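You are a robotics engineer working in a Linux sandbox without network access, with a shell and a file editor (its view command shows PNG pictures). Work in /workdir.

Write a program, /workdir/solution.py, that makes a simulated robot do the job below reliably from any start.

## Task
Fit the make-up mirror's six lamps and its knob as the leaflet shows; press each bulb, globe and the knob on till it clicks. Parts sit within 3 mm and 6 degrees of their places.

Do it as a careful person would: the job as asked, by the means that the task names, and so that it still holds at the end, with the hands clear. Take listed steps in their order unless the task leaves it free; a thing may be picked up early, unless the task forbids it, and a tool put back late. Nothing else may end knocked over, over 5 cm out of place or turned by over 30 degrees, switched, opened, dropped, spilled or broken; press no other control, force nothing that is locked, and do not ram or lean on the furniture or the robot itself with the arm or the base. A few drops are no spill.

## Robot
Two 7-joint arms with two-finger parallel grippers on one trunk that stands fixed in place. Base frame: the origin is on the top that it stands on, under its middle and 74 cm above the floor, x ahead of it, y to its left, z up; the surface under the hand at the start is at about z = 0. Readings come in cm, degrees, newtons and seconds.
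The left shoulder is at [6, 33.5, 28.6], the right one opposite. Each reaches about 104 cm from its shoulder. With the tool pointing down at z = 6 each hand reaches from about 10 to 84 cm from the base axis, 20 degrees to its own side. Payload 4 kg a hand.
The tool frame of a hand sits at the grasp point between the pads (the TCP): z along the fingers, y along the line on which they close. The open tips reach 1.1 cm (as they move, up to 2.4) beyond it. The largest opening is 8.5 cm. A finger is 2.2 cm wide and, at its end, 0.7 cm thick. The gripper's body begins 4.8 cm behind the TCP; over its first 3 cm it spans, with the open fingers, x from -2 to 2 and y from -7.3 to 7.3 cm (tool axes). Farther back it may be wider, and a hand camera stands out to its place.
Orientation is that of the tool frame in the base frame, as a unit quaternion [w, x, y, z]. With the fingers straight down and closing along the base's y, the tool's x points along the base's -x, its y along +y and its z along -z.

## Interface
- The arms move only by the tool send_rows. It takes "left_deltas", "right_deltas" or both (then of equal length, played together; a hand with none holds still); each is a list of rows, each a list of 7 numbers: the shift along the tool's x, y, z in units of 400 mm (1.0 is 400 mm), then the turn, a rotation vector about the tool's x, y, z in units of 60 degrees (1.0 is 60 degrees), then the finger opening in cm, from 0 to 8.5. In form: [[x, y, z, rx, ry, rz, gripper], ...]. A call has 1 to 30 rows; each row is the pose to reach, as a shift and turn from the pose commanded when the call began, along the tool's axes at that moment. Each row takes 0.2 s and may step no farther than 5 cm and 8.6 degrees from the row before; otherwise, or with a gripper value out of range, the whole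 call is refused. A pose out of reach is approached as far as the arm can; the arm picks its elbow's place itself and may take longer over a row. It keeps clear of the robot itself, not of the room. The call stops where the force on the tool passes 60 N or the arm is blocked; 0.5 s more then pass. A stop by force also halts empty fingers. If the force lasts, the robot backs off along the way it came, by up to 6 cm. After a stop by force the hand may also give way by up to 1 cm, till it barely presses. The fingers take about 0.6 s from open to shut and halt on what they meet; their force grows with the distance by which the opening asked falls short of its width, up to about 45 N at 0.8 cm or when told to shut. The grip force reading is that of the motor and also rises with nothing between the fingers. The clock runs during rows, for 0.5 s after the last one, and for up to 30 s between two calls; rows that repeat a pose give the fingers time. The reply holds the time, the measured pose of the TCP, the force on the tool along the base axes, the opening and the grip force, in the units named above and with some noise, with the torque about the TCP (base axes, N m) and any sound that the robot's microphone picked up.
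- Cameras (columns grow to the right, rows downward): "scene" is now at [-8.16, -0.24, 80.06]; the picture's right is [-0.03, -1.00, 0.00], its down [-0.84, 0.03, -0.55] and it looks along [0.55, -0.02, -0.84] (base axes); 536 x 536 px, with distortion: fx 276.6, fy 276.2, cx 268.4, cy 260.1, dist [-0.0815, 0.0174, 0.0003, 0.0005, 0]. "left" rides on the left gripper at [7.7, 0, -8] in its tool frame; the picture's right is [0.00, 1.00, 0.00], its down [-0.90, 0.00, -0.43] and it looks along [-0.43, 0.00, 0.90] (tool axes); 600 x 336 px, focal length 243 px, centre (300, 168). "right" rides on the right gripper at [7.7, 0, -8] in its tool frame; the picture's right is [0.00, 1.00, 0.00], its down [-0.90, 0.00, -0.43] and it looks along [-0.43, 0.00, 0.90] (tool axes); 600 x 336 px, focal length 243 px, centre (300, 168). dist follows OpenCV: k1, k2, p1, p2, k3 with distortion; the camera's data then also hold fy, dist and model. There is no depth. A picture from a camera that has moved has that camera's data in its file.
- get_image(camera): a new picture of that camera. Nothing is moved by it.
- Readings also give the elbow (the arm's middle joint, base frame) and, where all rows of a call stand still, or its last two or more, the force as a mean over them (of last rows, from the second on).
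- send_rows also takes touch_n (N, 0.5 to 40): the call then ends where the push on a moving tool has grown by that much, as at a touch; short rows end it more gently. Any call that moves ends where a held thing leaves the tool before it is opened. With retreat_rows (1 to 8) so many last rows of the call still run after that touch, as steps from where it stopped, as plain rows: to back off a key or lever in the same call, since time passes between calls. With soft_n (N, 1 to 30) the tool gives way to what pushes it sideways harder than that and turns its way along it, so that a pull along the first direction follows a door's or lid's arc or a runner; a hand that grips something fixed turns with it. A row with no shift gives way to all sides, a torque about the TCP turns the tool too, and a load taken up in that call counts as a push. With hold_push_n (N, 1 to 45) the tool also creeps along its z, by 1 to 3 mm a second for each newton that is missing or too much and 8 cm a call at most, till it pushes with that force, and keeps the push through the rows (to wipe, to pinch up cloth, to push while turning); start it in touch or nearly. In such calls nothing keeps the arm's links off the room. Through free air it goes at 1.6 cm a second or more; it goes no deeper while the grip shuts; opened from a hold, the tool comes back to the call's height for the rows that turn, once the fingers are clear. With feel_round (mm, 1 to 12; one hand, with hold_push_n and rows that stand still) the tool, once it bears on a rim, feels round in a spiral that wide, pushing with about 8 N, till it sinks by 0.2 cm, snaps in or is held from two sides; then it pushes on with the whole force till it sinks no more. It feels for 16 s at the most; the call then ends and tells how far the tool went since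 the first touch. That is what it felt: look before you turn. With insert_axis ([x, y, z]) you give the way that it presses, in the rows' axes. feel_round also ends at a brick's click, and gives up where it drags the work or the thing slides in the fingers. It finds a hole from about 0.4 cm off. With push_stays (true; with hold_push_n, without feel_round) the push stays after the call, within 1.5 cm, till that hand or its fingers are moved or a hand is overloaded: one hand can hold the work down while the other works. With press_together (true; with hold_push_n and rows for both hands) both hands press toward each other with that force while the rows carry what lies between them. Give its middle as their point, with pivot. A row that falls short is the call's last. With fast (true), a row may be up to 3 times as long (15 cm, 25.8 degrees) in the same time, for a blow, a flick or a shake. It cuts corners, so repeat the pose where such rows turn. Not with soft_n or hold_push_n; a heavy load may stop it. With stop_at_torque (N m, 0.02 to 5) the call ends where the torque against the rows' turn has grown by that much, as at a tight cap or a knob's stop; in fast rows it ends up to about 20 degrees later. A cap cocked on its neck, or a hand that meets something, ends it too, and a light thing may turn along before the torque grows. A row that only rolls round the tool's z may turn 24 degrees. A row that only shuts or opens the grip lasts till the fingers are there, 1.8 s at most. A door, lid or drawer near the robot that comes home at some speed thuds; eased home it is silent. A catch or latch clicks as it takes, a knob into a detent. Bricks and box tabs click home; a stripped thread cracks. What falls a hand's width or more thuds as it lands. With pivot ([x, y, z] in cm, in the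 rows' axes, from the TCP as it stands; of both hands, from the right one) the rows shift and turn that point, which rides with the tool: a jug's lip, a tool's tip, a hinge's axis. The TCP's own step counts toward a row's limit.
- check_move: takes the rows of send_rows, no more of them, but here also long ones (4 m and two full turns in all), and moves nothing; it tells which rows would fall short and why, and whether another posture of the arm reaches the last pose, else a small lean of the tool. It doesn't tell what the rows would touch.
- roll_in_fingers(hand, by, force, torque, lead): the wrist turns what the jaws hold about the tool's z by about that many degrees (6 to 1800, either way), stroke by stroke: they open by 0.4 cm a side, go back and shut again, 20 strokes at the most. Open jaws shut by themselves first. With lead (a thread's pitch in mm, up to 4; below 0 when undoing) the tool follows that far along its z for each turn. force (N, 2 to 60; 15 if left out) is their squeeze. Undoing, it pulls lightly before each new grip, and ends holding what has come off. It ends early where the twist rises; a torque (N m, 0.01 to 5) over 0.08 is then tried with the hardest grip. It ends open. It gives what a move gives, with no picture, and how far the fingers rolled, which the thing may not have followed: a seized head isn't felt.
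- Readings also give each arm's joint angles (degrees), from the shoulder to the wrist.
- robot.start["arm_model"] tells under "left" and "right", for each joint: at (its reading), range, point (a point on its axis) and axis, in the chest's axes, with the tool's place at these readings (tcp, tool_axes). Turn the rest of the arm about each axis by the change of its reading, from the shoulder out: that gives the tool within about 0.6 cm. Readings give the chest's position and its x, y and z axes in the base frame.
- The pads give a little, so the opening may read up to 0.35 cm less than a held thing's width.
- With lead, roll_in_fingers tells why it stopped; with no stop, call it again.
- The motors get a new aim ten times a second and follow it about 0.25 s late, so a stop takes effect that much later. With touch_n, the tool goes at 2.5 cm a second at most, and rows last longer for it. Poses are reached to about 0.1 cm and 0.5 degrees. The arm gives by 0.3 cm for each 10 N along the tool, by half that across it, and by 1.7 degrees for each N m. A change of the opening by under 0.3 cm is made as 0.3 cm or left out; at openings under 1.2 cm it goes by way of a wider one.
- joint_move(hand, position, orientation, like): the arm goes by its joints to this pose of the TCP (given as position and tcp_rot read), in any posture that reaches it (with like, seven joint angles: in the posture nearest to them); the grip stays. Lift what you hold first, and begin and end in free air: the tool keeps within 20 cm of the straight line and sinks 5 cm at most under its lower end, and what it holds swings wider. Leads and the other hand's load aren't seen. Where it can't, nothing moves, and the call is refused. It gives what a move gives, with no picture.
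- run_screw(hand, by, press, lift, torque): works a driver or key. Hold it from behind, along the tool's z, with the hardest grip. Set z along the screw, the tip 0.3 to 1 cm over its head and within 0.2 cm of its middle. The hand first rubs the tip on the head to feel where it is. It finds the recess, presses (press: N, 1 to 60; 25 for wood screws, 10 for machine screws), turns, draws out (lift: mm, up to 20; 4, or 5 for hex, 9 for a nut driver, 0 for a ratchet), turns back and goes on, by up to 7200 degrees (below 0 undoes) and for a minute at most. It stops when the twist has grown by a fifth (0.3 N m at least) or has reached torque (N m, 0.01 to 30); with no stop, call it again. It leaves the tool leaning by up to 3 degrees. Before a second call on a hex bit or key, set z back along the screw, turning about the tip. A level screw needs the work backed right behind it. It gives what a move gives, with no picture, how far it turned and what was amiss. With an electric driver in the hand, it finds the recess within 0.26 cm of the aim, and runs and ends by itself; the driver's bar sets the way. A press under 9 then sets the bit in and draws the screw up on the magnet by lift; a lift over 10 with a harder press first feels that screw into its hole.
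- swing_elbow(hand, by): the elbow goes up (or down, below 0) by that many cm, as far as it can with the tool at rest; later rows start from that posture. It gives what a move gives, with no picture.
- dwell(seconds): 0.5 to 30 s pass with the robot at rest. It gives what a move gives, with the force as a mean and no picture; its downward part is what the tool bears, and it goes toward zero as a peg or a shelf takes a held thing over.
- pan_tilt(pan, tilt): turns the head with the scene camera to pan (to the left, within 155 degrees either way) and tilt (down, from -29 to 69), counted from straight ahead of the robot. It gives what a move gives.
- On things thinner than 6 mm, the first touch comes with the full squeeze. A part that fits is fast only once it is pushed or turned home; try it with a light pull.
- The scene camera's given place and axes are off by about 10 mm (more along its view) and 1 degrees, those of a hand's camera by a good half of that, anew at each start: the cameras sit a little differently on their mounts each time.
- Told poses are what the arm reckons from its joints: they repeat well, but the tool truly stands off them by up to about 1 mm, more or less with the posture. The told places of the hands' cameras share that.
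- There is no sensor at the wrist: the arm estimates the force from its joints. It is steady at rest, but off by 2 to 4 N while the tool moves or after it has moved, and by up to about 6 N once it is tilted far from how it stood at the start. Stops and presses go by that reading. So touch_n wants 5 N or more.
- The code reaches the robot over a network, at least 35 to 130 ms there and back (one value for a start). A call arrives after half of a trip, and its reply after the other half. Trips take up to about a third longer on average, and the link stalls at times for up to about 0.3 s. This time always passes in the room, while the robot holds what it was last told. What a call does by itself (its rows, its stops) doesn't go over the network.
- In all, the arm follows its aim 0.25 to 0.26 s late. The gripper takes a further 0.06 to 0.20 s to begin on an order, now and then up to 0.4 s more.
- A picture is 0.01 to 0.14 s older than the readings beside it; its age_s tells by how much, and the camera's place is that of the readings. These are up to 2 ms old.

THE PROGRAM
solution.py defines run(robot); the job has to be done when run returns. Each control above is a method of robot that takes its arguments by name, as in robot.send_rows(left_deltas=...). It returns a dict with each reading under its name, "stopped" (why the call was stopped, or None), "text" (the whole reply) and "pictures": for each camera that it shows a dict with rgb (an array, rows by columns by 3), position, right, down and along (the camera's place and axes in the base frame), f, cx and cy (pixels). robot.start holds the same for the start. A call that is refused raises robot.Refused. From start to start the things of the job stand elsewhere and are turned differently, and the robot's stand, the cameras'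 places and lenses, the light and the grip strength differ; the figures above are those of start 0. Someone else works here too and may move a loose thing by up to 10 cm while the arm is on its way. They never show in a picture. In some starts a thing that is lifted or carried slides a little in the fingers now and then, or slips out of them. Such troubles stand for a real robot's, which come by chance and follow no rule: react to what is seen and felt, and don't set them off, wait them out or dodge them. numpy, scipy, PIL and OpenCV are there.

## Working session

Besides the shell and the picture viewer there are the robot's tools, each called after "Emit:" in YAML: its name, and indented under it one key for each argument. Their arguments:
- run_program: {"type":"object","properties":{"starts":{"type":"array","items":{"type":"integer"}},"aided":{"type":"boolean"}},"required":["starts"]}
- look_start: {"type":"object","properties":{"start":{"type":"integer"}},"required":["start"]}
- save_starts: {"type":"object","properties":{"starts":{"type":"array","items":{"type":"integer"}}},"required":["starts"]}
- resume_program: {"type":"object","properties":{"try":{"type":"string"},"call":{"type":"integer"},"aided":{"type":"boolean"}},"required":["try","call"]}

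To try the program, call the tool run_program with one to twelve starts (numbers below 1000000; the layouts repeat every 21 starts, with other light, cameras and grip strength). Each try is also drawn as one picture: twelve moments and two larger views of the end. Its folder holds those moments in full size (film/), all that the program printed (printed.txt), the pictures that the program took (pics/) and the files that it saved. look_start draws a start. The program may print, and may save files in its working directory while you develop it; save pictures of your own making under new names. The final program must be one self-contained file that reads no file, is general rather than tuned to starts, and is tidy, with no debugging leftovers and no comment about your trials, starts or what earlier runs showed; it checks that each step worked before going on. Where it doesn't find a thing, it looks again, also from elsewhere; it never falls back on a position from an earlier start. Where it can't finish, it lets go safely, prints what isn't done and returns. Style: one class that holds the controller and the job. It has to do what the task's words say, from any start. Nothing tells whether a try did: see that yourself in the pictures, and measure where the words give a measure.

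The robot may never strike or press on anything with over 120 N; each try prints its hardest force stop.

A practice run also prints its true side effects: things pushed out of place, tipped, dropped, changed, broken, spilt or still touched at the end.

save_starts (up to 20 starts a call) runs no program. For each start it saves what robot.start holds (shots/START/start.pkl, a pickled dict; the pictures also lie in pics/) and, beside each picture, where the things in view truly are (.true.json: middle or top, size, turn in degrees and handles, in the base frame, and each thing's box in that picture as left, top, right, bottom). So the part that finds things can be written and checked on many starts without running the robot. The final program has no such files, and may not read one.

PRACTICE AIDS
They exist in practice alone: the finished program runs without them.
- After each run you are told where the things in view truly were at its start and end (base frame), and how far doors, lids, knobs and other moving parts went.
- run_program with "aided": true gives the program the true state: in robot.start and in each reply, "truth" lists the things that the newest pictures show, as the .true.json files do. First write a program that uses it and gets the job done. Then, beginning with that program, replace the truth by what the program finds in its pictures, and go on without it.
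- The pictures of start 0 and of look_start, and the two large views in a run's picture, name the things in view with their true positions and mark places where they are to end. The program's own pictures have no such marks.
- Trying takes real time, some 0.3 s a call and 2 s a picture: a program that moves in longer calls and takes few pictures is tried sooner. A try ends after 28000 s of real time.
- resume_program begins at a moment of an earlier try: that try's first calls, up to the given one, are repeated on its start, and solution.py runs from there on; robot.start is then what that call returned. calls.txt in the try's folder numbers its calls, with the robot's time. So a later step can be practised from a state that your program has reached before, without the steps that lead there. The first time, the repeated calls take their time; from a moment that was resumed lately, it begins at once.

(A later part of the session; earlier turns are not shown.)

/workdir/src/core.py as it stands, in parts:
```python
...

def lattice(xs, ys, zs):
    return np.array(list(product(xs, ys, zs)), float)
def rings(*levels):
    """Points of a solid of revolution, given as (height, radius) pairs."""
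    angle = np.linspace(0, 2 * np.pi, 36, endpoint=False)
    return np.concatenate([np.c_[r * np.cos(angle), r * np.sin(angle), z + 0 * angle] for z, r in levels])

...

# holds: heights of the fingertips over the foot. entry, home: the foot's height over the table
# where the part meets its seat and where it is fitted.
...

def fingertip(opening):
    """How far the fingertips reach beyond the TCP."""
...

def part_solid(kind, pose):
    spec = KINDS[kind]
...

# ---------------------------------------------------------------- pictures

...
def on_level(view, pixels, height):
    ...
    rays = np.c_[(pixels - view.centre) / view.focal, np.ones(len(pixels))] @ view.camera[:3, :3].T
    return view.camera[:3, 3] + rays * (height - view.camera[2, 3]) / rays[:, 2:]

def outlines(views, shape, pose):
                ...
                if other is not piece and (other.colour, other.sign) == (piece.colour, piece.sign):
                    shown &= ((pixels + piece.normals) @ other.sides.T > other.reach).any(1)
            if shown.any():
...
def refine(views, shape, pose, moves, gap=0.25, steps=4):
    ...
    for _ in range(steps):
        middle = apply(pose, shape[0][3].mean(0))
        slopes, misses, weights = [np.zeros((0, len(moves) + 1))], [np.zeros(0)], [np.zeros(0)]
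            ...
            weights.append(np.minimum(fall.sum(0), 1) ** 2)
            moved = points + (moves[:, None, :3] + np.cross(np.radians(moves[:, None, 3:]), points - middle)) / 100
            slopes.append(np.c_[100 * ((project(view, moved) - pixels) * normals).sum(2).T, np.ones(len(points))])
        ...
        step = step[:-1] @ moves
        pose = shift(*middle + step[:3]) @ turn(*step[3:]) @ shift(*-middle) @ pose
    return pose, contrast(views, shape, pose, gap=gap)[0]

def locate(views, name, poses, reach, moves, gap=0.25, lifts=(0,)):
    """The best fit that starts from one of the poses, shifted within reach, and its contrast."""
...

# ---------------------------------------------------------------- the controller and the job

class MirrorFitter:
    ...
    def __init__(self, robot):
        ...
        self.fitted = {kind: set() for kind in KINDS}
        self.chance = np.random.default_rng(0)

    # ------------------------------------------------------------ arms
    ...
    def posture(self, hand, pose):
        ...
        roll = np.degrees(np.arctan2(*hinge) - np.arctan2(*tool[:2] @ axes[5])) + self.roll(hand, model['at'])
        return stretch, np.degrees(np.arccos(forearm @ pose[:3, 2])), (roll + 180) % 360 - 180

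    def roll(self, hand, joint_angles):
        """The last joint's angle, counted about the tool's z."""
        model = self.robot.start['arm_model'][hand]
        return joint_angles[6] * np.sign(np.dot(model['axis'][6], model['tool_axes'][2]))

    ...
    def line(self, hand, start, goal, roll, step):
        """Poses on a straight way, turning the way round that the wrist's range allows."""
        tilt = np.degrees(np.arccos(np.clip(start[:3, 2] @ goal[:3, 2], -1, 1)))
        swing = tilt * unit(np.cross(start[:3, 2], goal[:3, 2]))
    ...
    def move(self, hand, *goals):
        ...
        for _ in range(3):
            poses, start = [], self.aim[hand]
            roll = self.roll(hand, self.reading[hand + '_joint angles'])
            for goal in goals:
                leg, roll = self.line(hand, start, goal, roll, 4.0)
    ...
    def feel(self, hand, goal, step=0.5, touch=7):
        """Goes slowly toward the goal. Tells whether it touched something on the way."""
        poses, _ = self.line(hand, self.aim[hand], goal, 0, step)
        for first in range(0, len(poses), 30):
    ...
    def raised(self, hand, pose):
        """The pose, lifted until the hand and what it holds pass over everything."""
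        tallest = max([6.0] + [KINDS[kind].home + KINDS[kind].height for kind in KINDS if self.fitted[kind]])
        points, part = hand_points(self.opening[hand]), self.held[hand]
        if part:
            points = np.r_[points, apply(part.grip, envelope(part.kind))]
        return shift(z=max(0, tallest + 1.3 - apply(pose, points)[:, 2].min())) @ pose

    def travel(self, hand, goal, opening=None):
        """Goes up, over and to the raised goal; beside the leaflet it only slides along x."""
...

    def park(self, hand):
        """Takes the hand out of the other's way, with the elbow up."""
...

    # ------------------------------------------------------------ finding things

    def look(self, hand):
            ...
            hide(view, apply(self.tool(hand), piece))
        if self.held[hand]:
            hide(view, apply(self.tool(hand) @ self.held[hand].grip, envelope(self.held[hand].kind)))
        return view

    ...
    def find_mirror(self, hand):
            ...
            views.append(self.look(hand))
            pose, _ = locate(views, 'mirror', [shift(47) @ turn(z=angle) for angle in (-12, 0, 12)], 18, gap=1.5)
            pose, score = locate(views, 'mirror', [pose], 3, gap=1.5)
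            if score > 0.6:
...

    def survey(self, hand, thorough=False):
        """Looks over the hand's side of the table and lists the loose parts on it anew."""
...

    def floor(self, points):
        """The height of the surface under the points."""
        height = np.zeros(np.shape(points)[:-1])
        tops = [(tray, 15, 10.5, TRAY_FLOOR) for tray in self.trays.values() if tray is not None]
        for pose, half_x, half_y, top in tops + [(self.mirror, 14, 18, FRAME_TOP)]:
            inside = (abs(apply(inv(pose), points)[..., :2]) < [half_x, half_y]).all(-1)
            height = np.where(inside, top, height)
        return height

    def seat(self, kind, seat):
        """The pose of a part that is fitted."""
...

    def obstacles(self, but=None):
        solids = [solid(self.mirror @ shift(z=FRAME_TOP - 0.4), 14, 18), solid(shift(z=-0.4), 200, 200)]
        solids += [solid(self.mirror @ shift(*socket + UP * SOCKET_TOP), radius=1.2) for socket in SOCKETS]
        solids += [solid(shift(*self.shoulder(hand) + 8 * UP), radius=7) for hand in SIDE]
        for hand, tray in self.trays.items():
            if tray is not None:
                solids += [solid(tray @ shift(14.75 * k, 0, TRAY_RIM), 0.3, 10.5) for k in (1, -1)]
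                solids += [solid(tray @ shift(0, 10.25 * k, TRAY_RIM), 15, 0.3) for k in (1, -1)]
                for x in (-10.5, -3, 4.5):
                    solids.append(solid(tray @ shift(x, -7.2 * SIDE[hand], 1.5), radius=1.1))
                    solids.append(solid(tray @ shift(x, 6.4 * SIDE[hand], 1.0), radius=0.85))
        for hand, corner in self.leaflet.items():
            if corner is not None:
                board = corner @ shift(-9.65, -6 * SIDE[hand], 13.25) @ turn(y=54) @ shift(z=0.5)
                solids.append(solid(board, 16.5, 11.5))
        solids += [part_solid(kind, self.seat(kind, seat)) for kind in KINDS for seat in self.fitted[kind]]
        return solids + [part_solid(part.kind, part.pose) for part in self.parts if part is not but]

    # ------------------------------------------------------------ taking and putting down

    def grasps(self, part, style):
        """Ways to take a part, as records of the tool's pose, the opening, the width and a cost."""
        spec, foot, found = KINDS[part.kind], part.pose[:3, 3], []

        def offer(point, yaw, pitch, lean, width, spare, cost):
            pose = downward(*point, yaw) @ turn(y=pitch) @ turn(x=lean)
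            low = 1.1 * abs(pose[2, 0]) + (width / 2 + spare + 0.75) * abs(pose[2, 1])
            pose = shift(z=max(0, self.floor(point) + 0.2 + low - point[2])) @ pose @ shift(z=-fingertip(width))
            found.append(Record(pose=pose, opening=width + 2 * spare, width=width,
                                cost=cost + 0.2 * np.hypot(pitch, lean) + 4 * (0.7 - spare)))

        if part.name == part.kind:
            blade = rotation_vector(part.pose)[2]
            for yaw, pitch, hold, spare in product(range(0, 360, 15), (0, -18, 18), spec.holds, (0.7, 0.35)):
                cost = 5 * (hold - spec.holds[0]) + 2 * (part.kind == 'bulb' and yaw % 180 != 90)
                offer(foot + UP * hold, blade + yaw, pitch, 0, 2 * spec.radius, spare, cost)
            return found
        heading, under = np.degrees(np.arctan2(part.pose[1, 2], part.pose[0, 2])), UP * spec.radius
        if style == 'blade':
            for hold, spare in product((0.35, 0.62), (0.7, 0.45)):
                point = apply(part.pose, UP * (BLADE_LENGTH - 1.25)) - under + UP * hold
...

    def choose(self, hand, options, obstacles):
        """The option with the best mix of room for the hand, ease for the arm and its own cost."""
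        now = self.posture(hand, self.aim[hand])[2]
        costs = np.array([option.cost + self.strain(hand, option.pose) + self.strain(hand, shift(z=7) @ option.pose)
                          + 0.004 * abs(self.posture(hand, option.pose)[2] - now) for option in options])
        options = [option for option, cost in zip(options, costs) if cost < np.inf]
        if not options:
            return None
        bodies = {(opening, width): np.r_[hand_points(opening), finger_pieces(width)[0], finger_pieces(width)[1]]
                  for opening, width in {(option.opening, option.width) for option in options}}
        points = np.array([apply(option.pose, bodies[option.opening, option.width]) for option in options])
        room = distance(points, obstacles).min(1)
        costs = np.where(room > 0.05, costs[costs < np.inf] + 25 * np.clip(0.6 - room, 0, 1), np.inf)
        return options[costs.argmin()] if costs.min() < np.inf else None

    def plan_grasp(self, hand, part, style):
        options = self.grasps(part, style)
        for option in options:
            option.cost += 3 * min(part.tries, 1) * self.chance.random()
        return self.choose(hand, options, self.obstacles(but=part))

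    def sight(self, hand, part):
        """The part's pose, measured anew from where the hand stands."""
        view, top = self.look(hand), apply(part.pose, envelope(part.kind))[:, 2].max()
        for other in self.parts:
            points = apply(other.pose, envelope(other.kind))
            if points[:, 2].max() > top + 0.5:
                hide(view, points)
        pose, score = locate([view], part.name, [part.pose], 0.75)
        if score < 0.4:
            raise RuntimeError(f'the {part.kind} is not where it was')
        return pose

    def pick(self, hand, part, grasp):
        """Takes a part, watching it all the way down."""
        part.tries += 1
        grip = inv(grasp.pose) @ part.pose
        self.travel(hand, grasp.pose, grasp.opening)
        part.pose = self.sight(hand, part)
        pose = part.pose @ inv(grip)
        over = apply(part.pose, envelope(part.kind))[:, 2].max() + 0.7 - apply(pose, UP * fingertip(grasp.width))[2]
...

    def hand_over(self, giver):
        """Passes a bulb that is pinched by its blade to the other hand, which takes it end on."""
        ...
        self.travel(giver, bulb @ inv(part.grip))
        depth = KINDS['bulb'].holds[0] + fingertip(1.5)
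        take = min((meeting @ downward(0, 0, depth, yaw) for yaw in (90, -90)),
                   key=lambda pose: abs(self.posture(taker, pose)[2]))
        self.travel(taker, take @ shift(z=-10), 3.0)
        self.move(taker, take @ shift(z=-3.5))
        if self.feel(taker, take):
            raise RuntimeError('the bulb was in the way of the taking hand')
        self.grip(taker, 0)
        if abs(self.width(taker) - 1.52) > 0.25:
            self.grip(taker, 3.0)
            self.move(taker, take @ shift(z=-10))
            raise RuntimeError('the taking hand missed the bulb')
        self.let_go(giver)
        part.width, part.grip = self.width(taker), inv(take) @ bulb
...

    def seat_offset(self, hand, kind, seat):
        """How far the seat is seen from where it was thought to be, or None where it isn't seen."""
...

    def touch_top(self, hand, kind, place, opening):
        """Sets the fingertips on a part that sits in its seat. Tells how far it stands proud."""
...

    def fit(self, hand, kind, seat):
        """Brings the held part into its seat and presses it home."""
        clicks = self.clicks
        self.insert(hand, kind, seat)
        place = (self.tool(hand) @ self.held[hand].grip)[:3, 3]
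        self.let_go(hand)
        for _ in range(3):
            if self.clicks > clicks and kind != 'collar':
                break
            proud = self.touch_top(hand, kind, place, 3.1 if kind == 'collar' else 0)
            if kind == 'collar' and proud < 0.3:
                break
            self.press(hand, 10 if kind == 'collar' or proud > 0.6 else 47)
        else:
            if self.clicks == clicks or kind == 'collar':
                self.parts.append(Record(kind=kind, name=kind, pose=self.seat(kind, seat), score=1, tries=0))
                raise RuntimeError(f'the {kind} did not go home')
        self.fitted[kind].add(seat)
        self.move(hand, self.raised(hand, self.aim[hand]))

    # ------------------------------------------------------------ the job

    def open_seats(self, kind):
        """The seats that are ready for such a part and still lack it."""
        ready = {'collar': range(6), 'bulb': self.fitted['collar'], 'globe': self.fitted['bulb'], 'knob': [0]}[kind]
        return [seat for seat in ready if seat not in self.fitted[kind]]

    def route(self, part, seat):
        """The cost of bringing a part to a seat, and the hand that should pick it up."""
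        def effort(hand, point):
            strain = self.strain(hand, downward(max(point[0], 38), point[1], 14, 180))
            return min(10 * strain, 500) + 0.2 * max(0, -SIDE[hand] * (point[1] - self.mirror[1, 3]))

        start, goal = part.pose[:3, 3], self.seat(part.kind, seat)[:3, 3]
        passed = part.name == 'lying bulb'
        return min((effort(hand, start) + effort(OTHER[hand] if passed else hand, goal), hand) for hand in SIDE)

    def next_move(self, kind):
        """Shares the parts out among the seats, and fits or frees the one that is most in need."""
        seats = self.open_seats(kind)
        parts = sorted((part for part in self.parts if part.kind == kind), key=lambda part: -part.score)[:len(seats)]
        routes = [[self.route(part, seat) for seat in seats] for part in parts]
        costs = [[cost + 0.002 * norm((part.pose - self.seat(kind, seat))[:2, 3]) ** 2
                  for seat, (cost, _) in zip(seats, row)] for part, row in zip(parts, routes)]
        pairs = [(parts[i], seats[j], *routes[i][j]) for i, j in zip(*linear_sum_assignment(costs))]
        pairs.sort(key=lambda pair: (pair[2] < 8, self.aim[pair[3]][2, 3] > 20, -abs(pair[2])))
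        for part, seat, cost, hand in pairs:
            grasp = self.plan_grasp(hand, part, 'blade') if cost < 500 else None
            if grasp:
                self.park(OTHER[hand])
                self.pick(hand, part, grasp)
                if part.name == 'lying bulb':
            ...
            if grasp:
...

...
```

```bash
cd /workdir && cp src/core.py src/core_mid.py && cat > /tmp/edit.py <<'E'
import re
s=open('/workdir/src/core_mid.py').read()
def between(a,b,new):
    global s
    i=s.index(a); j=s.index(b,i); s=s[:i]+new+s[j:]
def sub(a,b):
    global s
    assert s.count(a)==1,(a,s.count(a)); s=s.replace(a,b)

between('# holds: heights','def fingertip','''# waist: where the pads hold a part, above its foot. entry, home: the foot's height over the table
# where the part meets its seat and where it is fitted. The kinds stand in the leaflet's order.
KINDS = {
    'collar': Record(count=6, height=1.0, radius=2.2, waist=0.8, entry=5.2, home=3.2),
    'bulb': Record(count=6, height=3.9, radius=0.78, waist=2.85, entry=5.2, home=4.3),
    'globe': Record(count=6, height=5.45, radius=2.4, waist=3.1, entry=5.2, home=4.2),
    'knob': Record(count=1, height=1.8, radius=1.3, waist=1.3, entry=4.4, home=3.2),
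}
BLADE_THICKNESS = 0.45
FRAME_TOP, SOCKET_TOP, TRAY_FLOOR, TRAY_RIM, CEILING = 3.2, 5.2, 0.5, 1.1, 11.0
SOCKETS = lattice([-9, 0, 9], [13.7, -13.7], [0])
SPINDLE = np.array([11.55, 0, 0])
# Where a blade is tried in its slot, the likeliest first: along the slot, across it, and turned.
PECKS = sorted(product((0, 0.12, -0.12), (0, 0.22, -0.22), range(-30, 31, 10)),
               key=lambda peck: norm(np.divide(peck, (0.11, 0.2, 20))))

BALL = rings(*[(3.1 + 2.4 * np.sin(a), 2.4 * np.cos(a)) for a in np.radians(np.arange(-50, 90, 8))])
NECK = rings((0, 1.5), (1.4, 1.5))
GLASS = rings((1.7, 0.75), (3.6, 0.75), (3.85, 0.65), (3.95, 0.45))
BASE = np.r_[rings((0.9, 0.8), (1.7, 0.8)), lattice([-0.5, 0.5], [-0.22, 0.22], [0])]
BODIES = {'collar': rings((0, 2.2), (1, 2.2)), 'bulb': np.r_[GLASS, BASE], 'globe': np.r_[BALL, NECK],
          'knob': rings((0, 1.3), (1.8, 1.3))}

# What a thing looks like: convex pieces as (colour, +1 or -1 for a hole, depth of a wall, points).
STANDING = {
    'collar': [('brass', 1, 0.85, rings((0.9, 2.2), (1.05, 2.05))), ('brass', -1, 0.85, rings((0.9, 1.36)))],
    'bulb': [('yellow', 1, 0, GLASS)],
    'globe': [('white', 1, 0, BALL), ('white', 1, 0, NECK)],
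    'knob': [('brass', 1, 1.6, rings((1.65, 1.3), (1.8, 1.15)))],
}
TOPPLED = {
    'collar': [('brass', 1, 0, BODIES['collar'])] + [('brass', -1, 0, rings((z, 1.36))) for z in (0.1, 0.9)],
    'bulb': [('yellow', 1, 0, GLASS), ('white', 1, 0, BASE)],
    'globe': STANDING['globe'],
    'knob': [('brass', 1, 0, BODIES['knob'])],
}
MIRROR = [('pink', 1, 0, lattice([-14, 14], [-18, 18], [0, FRAME_TOP]))]
TRAY = [('tray', 1, 0, np.concatenate([rings((0.3, 0.9), (1, 0.9)) + corner
                                       for corner in lattice([-14, 14], [-9.5, 9.5], [0])]))]
LEAFLET_CORNER = [('table', -1, 0, np.r_[lattice([0, -6], [-5, 5], [0]), lattice([-6], [-5, 5], [8.2])])]
# For a first guess from above: the kind, its tilt, and the height, radius and width of its ring or spot.
RESTS = [('collar', 0, 1.0, 1.8, 0.4), ('bulb', 0, 3.4, 0, 0.6), ('globe', 0, 3.1, 0, 1.6), ('knob', 0, 1.8, 0, 0.9),
         ('bulb', 90, 0.8, 0, 0.6)]
FALLS = [('collar', 20, 1.5, 1.8, 0.4), ('collar', 50, 2.0, 0, 1.6), ('collar', 80, 2.2, 0, 1.2),
         ('bulb', 70, 1.5, 0, 0.6), ('bulb', 110, 1.0, 0, 0.6), ('knob', 90, 1.3, 0, 0.9),
         ('globe', 80, 2.4, 0, 1.6), ('globe', 125, 2.4, 0, 1.6)]
# The ways in which a fit may move a thing, each as a shift and a turn.
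FREE = np.diag([1.0, 1, 1, 30, 30, 30])
SLIDE, SLIDE_AND_TURN = FREE[:2], FREE[[0, 1, 5]]


''')
between('def part_solid','# ---------------------------------------------------------------- pictures','''def stands(pose):
    return pose[2, 2] > 0.99


def heading(pose):
    """Where a toppled part's top points."""
    return np.degrees(np.arctan2(pose[1, 2], pose[0, 2]))


def middle(kind, pose):
    return apply(pose, UP * KINDS[kind].height / 2)


def part_solid(kind, pose):
    spec = KINDS[kind]
    if pose[2, 2] < 0.7:
        top = middle(kind, pose) + UP * spec.radius
        return solid(shift(*top) @ turn(z=heading(pose)), spec.height / 2, spec.radius)
    if kind == 'globe':
        return solid(pose @ shift(z=spec.height - spec.radius), dome=spec.radius)
    return solid(pose @ shift(z=spec.height), radius=spec.radius)


def awkwardness(kind, pose):
    """How unhandy a part is when left so. A bulb is best lying, its blade on edge and pointing ahead."""
    tilt = angle(pose[:3, 2], UP)
    if kind == 'bulb':
        return 0.3 * abs(tilt - 90) + 10 * abs(pose[2, 1]) + 2 * (1 + pose[0, 2])
    if kind == 'collar':
        return 0.5 * min(tilt, 180 - tilt)
    return min(tilt, 16 + abs(tilt - 80) / 4)


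''')
sub('''def lattice(xs''','''def angle(a, b):
    """The angle between two unit vectors."""
    return np.degrees(np.arccos(np.clip(a @ b, -1, 1)))


def lattice(xs''')
sub('''    angle = np.linspace(0, 2 * np.pi, 36, endpoint=False)
    return np.concatenate([np.c_[r * np.cos(angle), r * np.sin(angle), z + 0 * angle] for z, r in levels])''',
'''    around = np.linspace(0, 2 * np.pi, 36, endpoint=False)
    return np.concatenate([np.c_[r * np.cos(around), r * np.sin(around), z + 0 * around] for z, r in levels])''')
sub("shown &= ((pixels + piece.normals) @ other.sides.T > other.reach).any(1)","shown &= ((pixels + piece.normals) @ other.sides.T > other.reach).any(1) == (piece.sign > 0)")
s=s.replace("middle = apply(pose, shape[0][3].mean(0))","pivot = apply(pose, shape[0][3].mean(0))").replace("points - middle)) / 100","points - pivot)) / 100").replace("shift(*middle + step[:3]) @ turn(*step[3:]) @ shift(*-middle)","shift(*pivot + step[:3]) @ turn(*step[3:]) @ shift(*-pivot)")
between('def locate(','# ---------------------------------------------------------------- the controller','''def locate(views, shape, poses, reach, moves, gap=0.25, lifts=(0,)):
    """The best fit that starts from one of the poses, shifted within reach, and its contrast."""
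    steps = np.linspace(-reach, reach, 2 * int(np.ceil(reach / gap)) + 1)
    offsets = lattice(steps, steps, lifts)
    scores = [contrast(views, shape, pose, offsets, gap) - 0.02 * norm(offsets, axis=1) / reach for pose in poses]
    which, where = np.unravel_index(np.argmax(scores), np.shape(scores))
    return refine(views, shape, shift(*offsets[where]) @ poses[which], moves, gap)


def find_spots(views, floor, colour, height, radius, width):
    """Points of a grid on the floor, a quarter of a cm apart, over which a ring or spot shows."""
    total = seen = 0
    for view in views:
        pixels = project(view, floor + UP * height)
        free = sample(view.free, pixels)
        total, seen = total + free * sample(view.maps[colour], pixels), seen + free
    span = np.hypot(*np.mgrid[-20:21, -20:21]) / 4
    inner, around = np.exp(-((span - radius) / width) ** 2), np.exp(-(span / (radius + 2.5 * width)) ** 2)
    match = cv2.filter2D(total / np.maximum(seen, 1), -1, inner / inner.sum() - 0.7 * around / around.sum())
    peaks = (match == ndimage.maximum_filter(match, 5)) & (match > 0.18)
    return floor[peaks][np.argsort(-match[peaks])[:20]]


def guess_parts(views, floor, attitudes):
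    """For each attitude and each spot of its colour, the part that fits best there."""
    for attitude in attitudes:
        kind, tilt, *looks = attitude
        shape, lying = (TOPPLED if tilt else STANDING)[kind], turn(y=tilt)
        centre = apply(lying, shape[0][3]).mean(0)
        lying = shift(-centre[0], 0, -apply(lying, BODIES[kind])[:, 2].min()) @ lying
        yaws = range(0, 360, 15 if kind == 'bulb' else 30) if tilt else [0]
        for spot in find_spots(views, floor, shape[0][0], *looks):
            poses = [shift(*spot) @ turn(z=yaw) @ lying for yaw in yaws]
            if attitude in RESTS:
                pose, score = locate(views, shape, poses, 0.5, SLIDE_AND_TURN if tilt else SLIDE)
            else:
                pose, _ = locate(views, shape, poses, 1.0, FREE, 0.4, (0, 0.6, 1.2))
                pose, score = refine(views, shape, pose, FREE)
            yield Record(kind=kind, pose=pose, shape=shape, score=score, doubt=0.1 * (attitude not in RESTS))


''')
sub("        self.chance = np.random.default_rng(0)\n","        self.failed = []\n        self.unsure = list(SIDE)\n")
sub("return stretch, np.degrees(np.arccos(forearm @ pose[:3, 2])), (roll","return stretch, angle(forearm, pose[:3, 2]), (roll")
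sub("tilt = np.degrees(np.arccos(np.clip(start[:3, 2] @ goal[:3, 2], -1, 1)))","tilt = angle(start[:3, 2], goal[:3, 2])")
sub("""        return stretch, angle(forearm""","""        return stretch, angle(forearm""")
sub("""    def roll(self, hand, joint_angles):
        \"\"\"The last joint's angle, counted about the tool's z.\"\"\"
        model = self.robot.start['arm_model'][hand]
        return joint_angles[6] *""","""    def roll(self, hand, joint_angles=None):
        \"\"\"The last joint's angle, counted about the tool's z.\"\"\"
        model = self.robot.start['arm_model'][hand]
        joint_angles = self.reading[hand + '_joint angles'] if joint_angles is None else joint_angles
        return joint_angles[6] *""")
sub("""            poses, start = [], self.aim[hand]
            roll = self.roll(hand, self.reading[hand + '_joint angles'])
""","""            poses, start, roll = [], self.aim[hand], self.roll(hand)
""")
sub("self.line(hand, self.aim[hand], goal, 0, step)","self.line(hand, self.aim[hand], goal, self.roll(hand), step)")
between("        tallest = max([6.0]","    def travel","""        points, part = hand_points(self.opening[hand]), self.held[hand]
        if part:
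            points = np.r_[points, apply(part.grip, BODIES[part.kind])]
        return shift(z=max(0, CEILING - apply(pose, points)[:, 2].min())) @ pose

""")
sub("""        if self.held[hand]:
            hide(view, apply(self.tool(hand) @ self.held[hand].grip, envelope(self.held[hand].kind)))
        return view""","        return view")
sub("""            pose, _ = locate(views, 'mirror', [shift(47) @ turn(z=angle) for angle in (-12, 0, 12)], 18, gap=1.5)
            pose, score = locate(views, 'mirror', [pose], 3, gap=1.5)""","""            pose, _ = locate(views, MIRROR, [shift(47) @ turn(z=k) for k in (-12, 0, 12)], 18, SLIDE_AND_TURN, 1.5)
            pose, score = locate(views, MIRROR, [pose], 3, SLIDE_AND_TURN, 1.5)""")
between("    def survey(","    def floor(",'''    def take_stock(self):
        """Surveys the sides that may have changed, and searches more widely while a part is missing."""
        while self.unsure:
            self.survey(self.unsure[-1])
            self.unsure.pop()
        for hand in SIDE:
            if any(len(self.loose(kind)) + len(self.fitted[kind]) < spec.count for kind, spec in KINDS.items()):
                self.survey(hand, thorough=True)

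    def loose(self, kind):
        return sorted((part for part in self.parts if part.kind == kind), key=lambda part: -part.score)

    def survey(self, hand, thorough=False):
        """Looks over the hand's side of the table and lists the loose parts on it anew."""
        self.park(OTHER[hand])
        side = SIDE[hand]
        places = [(-4, 49, 24, 90, 10), (-4, 38, 24, 90, 10), (-4, 27, 24, 90, 10), (-8, 20, 24, 90, 10)]
        if thorough:
            places += [(x, y, 22, 180, 15) for x, y in ((-8, 8), (6, 8), (6, 26), (6, 46), (-11, 46), (-11, 26))]
        views = [self.look_from(hand, *place) for place in places]
        tray, score = locate(views, TRAY, [self.mirror @ shift(y=32.5 * side)], 10, SLIDE_AND_TURN, 1)
        if score > 0.5:
            self.trays[hand], _ = locate(views, TRAY, [tray], 1, SLIDE_AND_TURN)
        if hand not in self.leaflet:
            corner = self.mirror @ shift(-20, 17 * side)
            seen, score = locate(views, LEAFLET_CORNER, [corner], 12, SLIDE_AND_TURN, 0.8)
            self.leaflet[hand] = seen if score > 0.25 else corner
        self.parts = [part for part in self.parts if side * (part.pose - self.mirror)[1, 3] < 0]
        for view in views:
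            for socket in SOCKETS:
                hide(view, apply(self.mirror, socket + rings((FRAME_TOP, 1.2), (SOCKET_TOP, 1.2))))
            for kind in KINDS:
                for seat in self.fitted[kind]:
                    hide(view, apply(self.seat(kind, seat), BODIES[kind]))
            for corner in self.leaflet.values():
                hide(view, apply(corner, np.concatenate([lattice([-x], [-5, 0, 5], [0, 1.37 * x]) for x in range(20)])))
        if thorough:
            self.search(views, np.arange(-14, 14, 0.25), side * np.arange(-2, 18, 0.25), FRAME_TOP)
        for view in views:
            hide(view, apply(self.mirror, lattice(range(-14, 15, 4), range(-18, 19, 4), [0, FRAME_TOP])))
        self.search(views, np.arange(-38, 24, 0.25), side * np.arange(0, 64, 0.25), 0)

    def search(self, views, xs, ys, level):
        """Adds the loose parts that the views show in an area: first the plain cases, then the rest."""
        area = apply(self.mirror, lattice(xs, ys, [0])).reshape(len(xs), len(ys), 3)
        area[..., 2] = np.maximum(self.floor(area), level)
        for attitudes, enough in ((RESTS, 0.8), (RESTS + FALLS, 0.55)):
            for part in sorted(guess_parts(views, area, attitudes), key=lambda part: part.doubt - part.score):
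                room = distance(middle(part.kind, part.pose), [part_solid(p.kind, p.pose) for p in self.parts])
                if room > 0.1 and contrast(views, part.shape, part.pose)[0] > enough:
                    self.parts.append(part)
                    for view in views:
                        hide(view, apply(part.pose, BODIES[part.kind]))

''')
between("    def floor(","    def seat(",'''    def floor(self, points):
        """The height of the table or tray under the points."""
        height = np.zeros(np.shape(points)[:-1])
        for tray in self.trays.values():
            height[(abs(apply(inv(tray), points)[..., :2]) < [15, 10.5]).all(-1)] = TRAY_FLOOR
        return height

''')
between("    def obstacles(","    def choose(",'''    def obstacles(self, but=None):
        """All that the hand must keep clear of, the table first."""
        solids = [solid(shift(z=-0.4), 200, 200), solid(self.mirror @ shift(z=FRAME_TOP - 0.4), 14, 18)]
        solids += [solid(self.mirror @ shift(*socket + UP * SOCKET_TOP), radius=1.2) for socket in SOCKETS]
        solids += [solid(shift(*self.shoulder(hand) + 8 * UP), radius=7) for hand in SIDE]
        for hand, tray in self.trays.items():
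            solids += [solid(tray @ shift(14.75 * k, 0, TRAY_RIM - 0.05), 0.25, 10.5) for k in (1, -1)]
            solids += [solid(tray @ shift(0, 10.25 * k, TRAY_RIM - 0.05), 15, 0.25) for k in (1, -1)]
            for x in (-10.5, -3, 4.5):
                solids.append(solid(tray @ shift(x, -7.2 * SIDE[hand], 1.5), radius=1.1))
                solids.append(solid(tray @ shift(x, 6.4 * SIDE[hand], TRAY_RIM - 0.05), radius=0.85))
        for hand, corner in self.leaflet.items():
            solids.append(solid(corner @ shift(-9.65, -6 * SIDE[hand], 13.25) @ turn(y=54) @ shift(z=0.5), 16.5, 11.5))
        solids += [part_solid(kind, self.seat(kind, seat)) for kind in KINDS for seat in self.fitted[kind]]
        return solids + [part_solid(part.kind, part.pose) for part in self.parts if part is not but]

    # ------------------------------------------------------------ taking and putting down

    def grasps(self, part):
        """Ways to take a part. A direct one leads on to its seat; after any other it is put down again."""
        spec, floor, found = KINDS[part.kind], apply(part.pose, BODIES[part.kind])[:, 2].min(), []

        def offer(along, yaw, width, cost, direct, pitches=(0,), leans=(0,), asides=(0,), spares=(0.7, 0.35)):
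            for pitch, lean, aside, hold, spare in product(pitches, leans, asides, (0.22, 0.65), spares):
                pose = downward(*apply(part.pose, UP * along), yaw) @ turn(y=pitch) @ turn(x=lean) @ shift(aside)
                lowest = pose[2, 3] - 1.1 * abs(pose[2, 0]) - (width / 2 + spare + 0.4) * abs(pose[2, 1])
                depth = min(1.0, (floor + hold - lowest) / pose[2, 2])
                if depth < 0.1 or depth == 1 and hold > 0.5:
                    continue
                extra = 0.1 * abs(pitch) + 0.3 * abs(lean) + 2 * abs(aside) + 4 * (0.7 - spare) + 12 * max(0, 0.55 - depth)
                if part.kind != 'bulb':
                    extra += (angle(pose[:3, 2], -part.pose[:3, 2]) / 30) ** 2
                found.append(Record(pose=pose @ shift(z=depth - fingertip(width)), opening=width + 2 * spare,
                                    width=width, direct=direct, cost=cost + extra))

        pitches, across = range(-54, 55, 9), 2 * spec.radius
        if stands(part.pose):
            tray = self.trays.get(self.nearer(part), self.mirror)
            for yaw in range(0, 360, 15):
                cost = 2 * (part.kind == 'bulb' and yaw % 180 != 90)
                offer(spec.waist, rotation_vector(tray)[2] + yaw, across, cost, True, (0, -18, 18))
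        elif part.kind != 'bulb':
            for yaw in (0, 180):
                offer(spec.waist, heading(part.pose) + yaw, across, 8, False, pitches, (0, -10, 10), (0, -0.5, 0.5))
        else:
            if abs(part.pose[2, 2]) < 0.1:
                offer(-0.5, heading(part.pose), BLADE_THICKNESS, 0, True, spares=(0.7, 0.45))
            for yaw, along, width in ((0, 1.8, across), (0, 3.0, across), (90, spec.height / 2, spec.height)):
                for half_turn in (0, 180):
                    offer(along, heading(part.pose) + yaw + half_turn, width, 8 + 2 * (yaw > 0), False,
                          pitches, (0, -8, 8), (0, -0.6, 0.6), (0.35,))
        return found

    def nearer(self, part):
        return 'left' if part.pose[1, 3] > self.mirror[1, 3] else 'right'

''')
between("    def choose(","    def hand_over(",'''    def choose(self, hand, options, obstacles):
        """The option with the best mix of room for the hand, ease for the arm and its own cost, or None."""
        for option in options:
            option.cost += (self.strain(hand, option.pose) + self.strain(hand, shift(z=9) @ option.pose)
                            + 0.004 * abs(self.posture(hand, option.pose)[2] - self.roll(hand)))
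        options = [option for option in options if option.cost < np.inf]
        if options:
            bodies = {(opening, width): np.concatenate([hand_points(opening)] + finger_pieces(width)[:2])
                      for opening, width in {(option.opening, option.width) for option in options}}
            points = np.array([apply(option.pose, bodies[option.opening, option.width]) for option in options])
            for option, room in zip(options, distance(points, obstacles).min(1)):
                option.cost += 15 * max(0, 0.5 - room) if room > 0.05 else np.inf
        return min((option for option in options if option.cost < np.inf), key=lambda o: o.cost, default=None)

    def plan_grasp(self, hand, part):
        """The best grasp that is unlike those that have failed, or None."""
        options = self.grasps(part)
        for option in options:
            option.cost += sum(12 * np.exp(-2 * norm(option.pose - pose) ** 2) for pose in self.failed)
        return self.choose(hand, options, self.obstacles(but=part))

    def sight(self, hand, part):
        """The part's pose, measured anew from where the hand stands, or None where it isn't seen."""
        view, top = self.look(hand), apply(part.pose, BODIES[part.kind])[:, 2].max()
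        for other in self.parts:
            points = apply(other.pose, BODIES[other.kind])
            if points[:, 2].max() > top + 0.5:
                hide(view, points)
        pose, score = locate([view], part.shape, [part.pose], 0.75, SLIDE if stands(part.pose) else SLIDE_AND_TURN)
        return pose if score > 0.35 else None

    def pick(self, hand, part, grasp):
        """Takes a part, watching it on the way down. Tells whether the grasp is a direct one."""
        self.park(OTHER[hand])
        try:
            self.travel(hand, grasp.pose, grasp.opening)
            seen = self.sight(hand, part)
            if seen is None:
                raise RuntimeError(f'the {part.kind} is not where it was')
            part.pose = seen
            grasp = self.plan_grasp(hand, part) or grasp
            self.travel(hand, grasp.pose, grasp.opening)
            self.reach_down(hand, part, grasp)
            self.close_on(hand, part, grasp)
        except RuntimeError:
            self.failed.append(grasp.pose)
            raise
        self.move(hand, self.raised(hand, self.aim[hand]))
        return grasp.direct

    def reach_down(self, hand, part, grasp):
        """Lowers the open fingers beside the part, with a last look from just above it."""
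        over = apply(part.pose, BODIES[part.kind])[:, 2].max() + 0.7 - apply(grasp.pose, UP * fingertip(grasp.width))[2]
        if self.feel(hand, shift(z=over) @ grasp.pose):
            raise RuntimeError(f'something is in the way of the {part.kind}')
        pose, seen = grasp.pose, self.sight(hand, part)
        if seen is not None:
            pose, part.pose = seen @ inv(part.pose) @ pose, seen
            self.move(hand, shift(z=over) @ pose)
        if self.feel(hand, pose, step=0.35) and self.aim[hand][2, 3] > pose[2, 3] + 0.2:
            raise RuntimeError(f'the fingers did not get down beside the {part.kind}')
        seen = self.sight(hand, part)
        if seen is not None and norm(middle(part.kind, seen) - middle(part.kind, part.pose)) > 0.5:
            raise RuntimeError(f'the {part.kind} has moved')

    def close_on(self, hand, part, grasp):
        """Shuts the fingers and checks by their width that they hold the part."""
        self.grip(hand, max(0, grasp.width - 0.9))
        for _ in range(6):
            if grasp.width == BLADE_THICKNESS and self.width(hand) > 0.8:
                self.roll_bulb(hand, part, grasp.opening)
        if abs(self.width(hand) - grasp.width + 0.03) > 0.25:
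            self.grip(hand, grasp.opening)
            raise RuntimeError(f'the fingers did not close properly on the {part.kind}')
        part.width, part.grip = self.width(hand), inv(self.tool(hand)) @ part.pose
        part.grip[1, 3] -= apply(part.grip, UP * KINDS[part.kind].height / 2 * (grasp.width > 1))[1]
        self.parts = [other for other in self.parts if other is not part]
        self.held[hand] = part

    def roll_bulb(self, hand, part, opening):
        """Rolls a lying bulb by one stroke, where the fingers have met the edges of its blade."""
        start, foot, axis = self.aim[hand], part.pose[:3, 3], part.pose[:3, 2]
        back, forth = (shift(*foot + 0.25 * UP) @ turn(*axis * k) @ shift(*-foot) @ start for k in (-13, 13))
        for width, pose in ((opening, back), (0, forth), (opening, start)):
            self.grip(hand, width)
            self.feel(hand, pose)
        self.grip(hand, 0)

    def place_for(self, hand, poses, costs):
        """Of these poses for the held part, the one that suits the hand best, or None."""
        part = self.held[hand]
        best = self.choose(hand, [Record(pose=pose @ inv(part.grip), opening=part.width + 1.3, width=part.width,
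                                         cost=cost) for pose, cost in zip(poses, costs)], self.obstacles())
        return best and best.pose @ part.grip

    def set_down(self, hand, within=()):
        """Puts the held part on a free spot that the named hands reach too, as handily as the grip allows."""
        part = self.held[hand]
        spots = apply(self.mirror, lattice(range(-12, 13), [*range(-50, -21), *range(22, 51)], [0]))
        spots[:, 2] = self.floor(spots)
        strain = [sum(self.strain(arm, downward(*spot + 12 * UP, 180)) for arm in {hand, *within}) for spot in spots]
        ranks = (3 * np.clip(5.5 - distance(spots + 0.3 * UP, self.obstacles()[1:]), 0, None) + strain
                 + 0.03 * norm(spots - self.aim[hand][:3, 3], axis=1) + 2 * (spots[:, 2] == 0))
        poses, costs = [], []
        for best, yaw, pitch in product(np.argsort(ranks)[:90:30], range(0, 360, 30), range(-60, 61, 6)):
            tool = downward(0, 0, 0, yaw) @ turn(y=pitch)
            pose = tool @ part.grip
            lowest = min(apply(pose, BODIES[part.kind])[:, 2].min(), fingertip(part.width) * tool[2, 2] - 1.2 * abs(tool[2, 0]))
            poses.append(shift(*spots[best] - [*middle(part.kind, pose)[:2], lowest]) @ pose)
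            costs.append(ranks[best] + awkwardness(part.kind, pose) + 0.05 * abs(pitch))
        pose = self.place_for(hand, poses, costs)
        if pose is None:
            raise RuntimeError(f'there is no room to put the {part.kind} down')
        self.travel(hand, pose @ inv(part.grip))
        self.lower_and_leave(hand, pose @ inv(part.grip))
        self.unsure = list({*self.unsure, 'left' if pose[1, 3] > self.mirror[1, 3] else 'right'})

    def lower_and_leave(self, hand, pose):
        """Lowers the held part until it rests, at about this tool pose, and lets go of it."""
        if not self.feel(hand, shift(z=0.8) @ pose):
            self.feel(hand, shift(z=-0.3) @ pose, step=0.15, touch=5)
        self.let_go(hand)
        self.move(hand, self.raised(hand, self.aim[hand]))

''')
between("        self.travel(taker, take @ shift(z=-10), 3.0)","        self.let_go(giver)","""        self.travel(taker, take @ shift(z=-10), 3.0)
        self.move(taker, take @ shift(z=-3.5))
        if not self.feel(taker, take):
            self.grip(taker, 0)
        if abs(self.width(taker) - 1.52) > 0.25:
            self.grip(taker, 3.0)
            self.move(taker, take @ shift(z=-10))
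            raise RuntimeError('the taking hand missed the bulb')
""")
sub("depth = KINDS['bulb'].holds[0] + fingertip(1.5)","depth = KINDS['bulb'].waist - 1 + fingertip(1.5)")
between("    def seat_offset(","    def touch_top(",'''    def follow_slide(self, hand, view):
        """Corrects the grip where the view shows that the held part has slid in the fingers."""
        part, way = self.held[hand], self.tool(hand)[:3, 2]
        shape, pose, offsets = STANDING[part.kind], self.tool(hand) @ part.grip, np.outer(np.arange(-1.5, 0.7, 0.1), way)
        best = offsets[np.argmax(contrast([view], shape, pose, offsets, 0.15) - 0.05 * norm(offsets, axis=1))]
        seen, score = refine([view], shape, shift(*best) @ pose, np.r_[way, 0, 0, 0][None], 0.15)
        slide = (seen - pose)[:3, 3] @ way
        # Seen from the camera, a slide toward the tips looks like one across the pads, which is likelier.
        if score > 0.35 and abs(slide) > 0.3:
            part.grip = (shift(z=slide) if slide < 0 else shift(0.75 * slide)) @ part.grip

    def seat_offset(self, hand, kind, seat):
        """How far the seat is seen from where it was thought to be, or None where it isn't seen."""
        view = self.look(hand)
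        self.follow_slide(hand, view)
        hide(view, apply(self.tool(hand) @ self.held[hand].grip, BODIES[kind]))
        if kind in ('collar', 'bulb'):
            offsets = on_level(view, find_slots(view), SOCKET_TOP) - apply(self.mirror, SOCKETS[seat] + UP * SOCKET_TOP)
            offsets = offsets[norm(offsets, axis=1) < 0.9]
            return offsets[norm(offsets, axis=1).argmin()] if len(offsets) else None
        if kind == 'globe':
            pose, score = locate([view], STANDING['bulb'], [self.seat('bulb', seat)], 0.75, SLIDE)
            return (pose - self.seat('bulb', seat))[:3, 3] if score > 0.5 else None
        return np.zeros(3)

    def line_up(self, hand, kind, seat):
        """The pose in which the held part is home, from a fresh look at its seat."""
        spins = (0, 180) if kind == 'bulb' else range(0, 360, 15)
        for attempt in range(3):
            home = self.place_for(hand, [self.seat(kind, seat) @ turn(z=spin) for spin in spins], [0] * len(spins))
            if home is None:
                raise RuntimeError(f'the {hand} hand has no room at the seat of the {kind}')
            self.travel(hand, shift(z=3 + attempt) @ home @ inv(self.held[hand].grip) @ shift(-4 - attempt))
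            offset = self.seat_offset(hand, kind, seat)
            if offset is not None:
                if norm(offset) > 0.25 and kind != 'globe':
                    self.mirror = shift(*offset) @ self.mirror
                return shift(*offset) @ home
            if attempt == 1:
                self.find_mirror(hand)
        raise RuntimeError(f'the seat of the {kind} was not seen')

    def insert(self, hand, kind, seat):
        """Lowers the held part into its seat, feeling for the way in where it meets the rim."""
        spec, part = KINDS[kind], self.held[hand]
        inside, above = spec.entry - 0.45, shift(z=spec.entry - spec.home + 0.45)
        for pecks, spiral in ((9, 4), (31, 6)):
            home = self.line_up(hand, kind, seat)
            self.move(hand, self.raised(hand, home @ inv(part.grip)))
            if self.feel(hand, above @ home @ inv(part.grip)):
                continue
            for along, across, twist in PECKS[:pecks if kind == 'bulb' else 1]:
                pose = home @ shift(along, across) @ turn(z=twist) @ inv(part.grip)
                if along or across or twist:
                    self.move(hand, above @ pose)
                self.feel(hand, shift(z=-0.25) @ pose, step=0.15, touch=7)
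                if self.foot(hand) > inside and kind != 'bulb':
                    self.send(hand, [self.aim[hand]] * 3, hold_push_n=10, feel_round=spiral)
                if self.foot(hand) < inside:
                    return
        raise RuntimeError(f'the {kind} would not go in')

''')
between("    def fit(self","    # ------------------------------------------------------------ the job",'''    def fit(self, hand, kind, seat):
        """Brings the held part into its seat and presses it home; takes it out again if it won't go."""
        part, clicks = self.held[hand], self.clicks
        try:
            self.insert(hand, kind, seat)
            place = (self.tool(hand) @ part.grip)[:3, 3]
            self.let_go(hand)
        except RuntimeError:
            # A part that slips out right over its seat may well have fallen into it.
            place = self.seat(kind, seat)[:3, 3]
            if self.held[hand] or norm(apply(self.tool(hand), part.grip[:3, 3])[:2] - place[:2]) > 1.2:
                raise
        for _ in range(4):
            proud = self.touch_top(hand, kind, place, 3.1 if kind == 'collar' else 0)
            if kind != 'collar' and self.clicks == clicks:
                self.press(hand, 10 if proud > 0.6 else 47)
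            elif proud > 0.3:
                self.press(hand, 10)
            if proud < 0.3 if kind == 'collar' else self.clicks > clicks:
                self.fitted[kind].add(seat)
                return self.move(hand, self.raised(hand, self.aim[hand]))
        part.pose, part.shape = shift(z=proud) @ self.seat(kind, seat), STANDING[kind]
        grasp = self.plan_grasp(hand, part)
        if grasp:
            self.pick(hand, part, grasp)
        raise RuntimeError(f'the {kind} did not go home')

''')
i=s.index("    def route(")
s=s[:i]+'''    def route(self, part, seat):
        """The cost of bringing a part to a seat, 500 or more if no hand can, and the hand to pick it up."""
        def effort(hand, point):
            beyond = max(0, -SIDE[hand] * (point[1] - self.mirror[1, 3]))
            if beyond and point[0] < self.mirror[0, 3] - 14:
                return 500
            return min(10 * self.strain(hand, downward(max(point[0], 38), point[1], 15, 180)), 500) + 0.2 * beyond

        start, goal = part.pose[:3, 3], self.seat(part.kind, seat)[:3, 3]
        passed = part.kind == 'bulb' and not stands(part.pose)
        return min((effort(hand, start) + effort(OTHER[hand] if passed else hand, goal), hand) for hand in SIDE)

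    def next_move(self, kind):
        """Shares the parts out among the seats, and fits one of them or makes it easier to take."""
        seats = self.open_seats(kind)
        parts = self.loose(kind)[:len(seats)]
        routes = [[self.route(part, seat) for seat in seats] for part in parts]
        costs = [[cost + 0.002 * norm((part.pose - self.seat(kind, seat))[:2, 3]) ** 2
                  for seat, (cost, _) in zip(seats, row)] for part, row in zip(parts, routes)]
        pairs = [(parts[i], seats[j], *routes[i][j]) for i, j in zip(*linear_sum_assignment(costs))]
        pairs.sort(key=lambda pair: (pair[2] < 8, self.parked(pair[3]), -pair[2]))
        plans = []
        for part, seat, cost, hand in pairs:
            hand = hand if cost < 500 else self.nearer(part)
            grasp = self.plan_grasp(hand, part)
            if grasp:
                plans.append((grasp.cost + 8 * (cost >= 500), hand, part, grasp, seat if cost < 500 else None))
                if plans[-1][0] < 8:
                    break
        if not plans:
            return self.make_room(pairs[0][0])
        _, hand, part, grasp, seat = min(plans, key=lambda plan: plan[0])
        if not self.pick(hand, part, grasp) or seat is None:
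            return self.set_down(hand, SIDE if seat is None else ())
        if not stands(part.pose):
            self.hand_over(hand)
            hand = OTHER[hand]
        self.fit(hand, kind, seat)

    def make_room(self, part):
        """Moves a part that cannot be taken as planned, or else one of its neighbours, to a free spot."""
        hand = self.nearer(part)
        for thing in sorted(self.parts, key=lambda thing: norm((thing.pose - part.pose)[:3, 3]))[:4]:
            grasp = self.plan_grasp(hand, thing)
            if grasp:
                self.pick(hand, thing, grasp)
                return self.set_down(hand)
        raise RuntimeError(f'there is no room to take the {part.kind}')

    def clear_hands(self):
        """Puts down what a hand holds and parks both."""
        for hand in sorted(SIDE, key=lambda hand: self.held[hand] is not None):
            if self.held[hand]:
                self.set_down(hand)
            self.park(hand)

    def fit_all(self, kind):
        """Fits the parts of one kind. After any trouble the hands are cleared and the table is surveyed anew."""
        searches = 0
        for _ in range(KINDS[kind].count + 18):
            if not self.open_seats(kind) or searches > 2:
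                return
            try:
                if self.unsure:
                    self.clear_hands()
                    self.take_stock()
                if self.loose(kind):
                    self.next_move(kind)
                else:
                    self.unsure, searches = list(SIDE), searches + 1
            except (RuntimeError, self.robot.Refused) as trouble:
                print('trying again:', trouble)
                self.unsure = list(SIDE)

    def finish(self):
        """Leaves the hands empty and clear, and tells what is and isn't done."""
        try:
            self.clear_hands()
        except (RuntimeError, self.robot.Refused) as trouble:
            print('while clearing the hands:', trouble)
            for hand in SIDE:
                if self.held[hand]:
                    self.lower_and_leave(hand, shift(z=-self.foot(hand)) @ self.aim[hand])
        missing = {kind: spec.count - len(self.fitted[kind]) for kind, spec in KINDS.items()}
        undone = ', '.join(f'{count} x {kind}' for kind, count in missing.items() if count)
        print(f'not fitted: {undone}' if undone else 'all six lamps and the knob are fitted')

    def run(self):
        try:
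            self.clear_hands()
            self.find_mirror('right')
            for hand in ('right', 'left'):
                self.park(OTHER[hand])
                self.calibrate(hand)
            for kind in KINDS:
                self.fit_all(kind)
        except (RuntimeError, self.robot.Refused) as trouble:
            print('giving up:', trouble)
        self.finish()


def run(robot):
    MirrorFitter(robot).run()
'''
between("    def park(","    # ------------------------------------------------------------ finding things",'''    def parking_place(self, hand):
        return downward(44, 48 * SIDE[hand], 24, 90 * SIDE[hand])

    def parked(self, hand):
        return norm(self.aim[hand] - self.parking_place(hand)) < 1

    def park(self, hand):
        """Takes the hand out of the other's way, with the elbow up."""
        if not self.parked(hand):
            self.travel(hand, self.parking_place(hand))
            if abs(self.reading[hand + '_joint angles'][2]) > 25:
                self.reading = self.robot.swing_elbow(hand=hand, by=25)

''')
open('/workdir/src/core.py','w').write(s)
E
python3 /tmp/edit.py && python3 -m pyflakes src/core.py; cd src && python3 -c "import core; print(core.PECKS[:31])"; grep -n "envelope\|SHAPES\|\.name" core.py
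```

```text
[(0, 0, 0), (0, 0, -10), (0, 0, 10), (0, 0, -20), (0, 0, 20), (0.12, 0, 0), (-0.12, 0, 0), (0, 0.22, 0), (0, -0.22, 0), (0.12, 0, -10), (0.12, 0, 10), (-0.12, 0, -10), (-0.12, 0, 10), (0, 0.22, -10), (0, 0.22, 10), (0, -0.22, -10), (0, -0.22, 10), (0.12, 0, -20), (0.12, 0, 20), (-0.12, 0, -20), (-0.12, 0, 20), (0, 0.22, -20), (0, 0.22, 20), (0, -0.22, -20), (0, -0.22, 20), (0, 0, -30), (0, 0, 30), (0.12, 0.22, 0), (0.12, -0.22, 0), (-0.12, 0.22, 0), (-0.12, -0.22, 0)]
python3.13: No module named pyflakes
```

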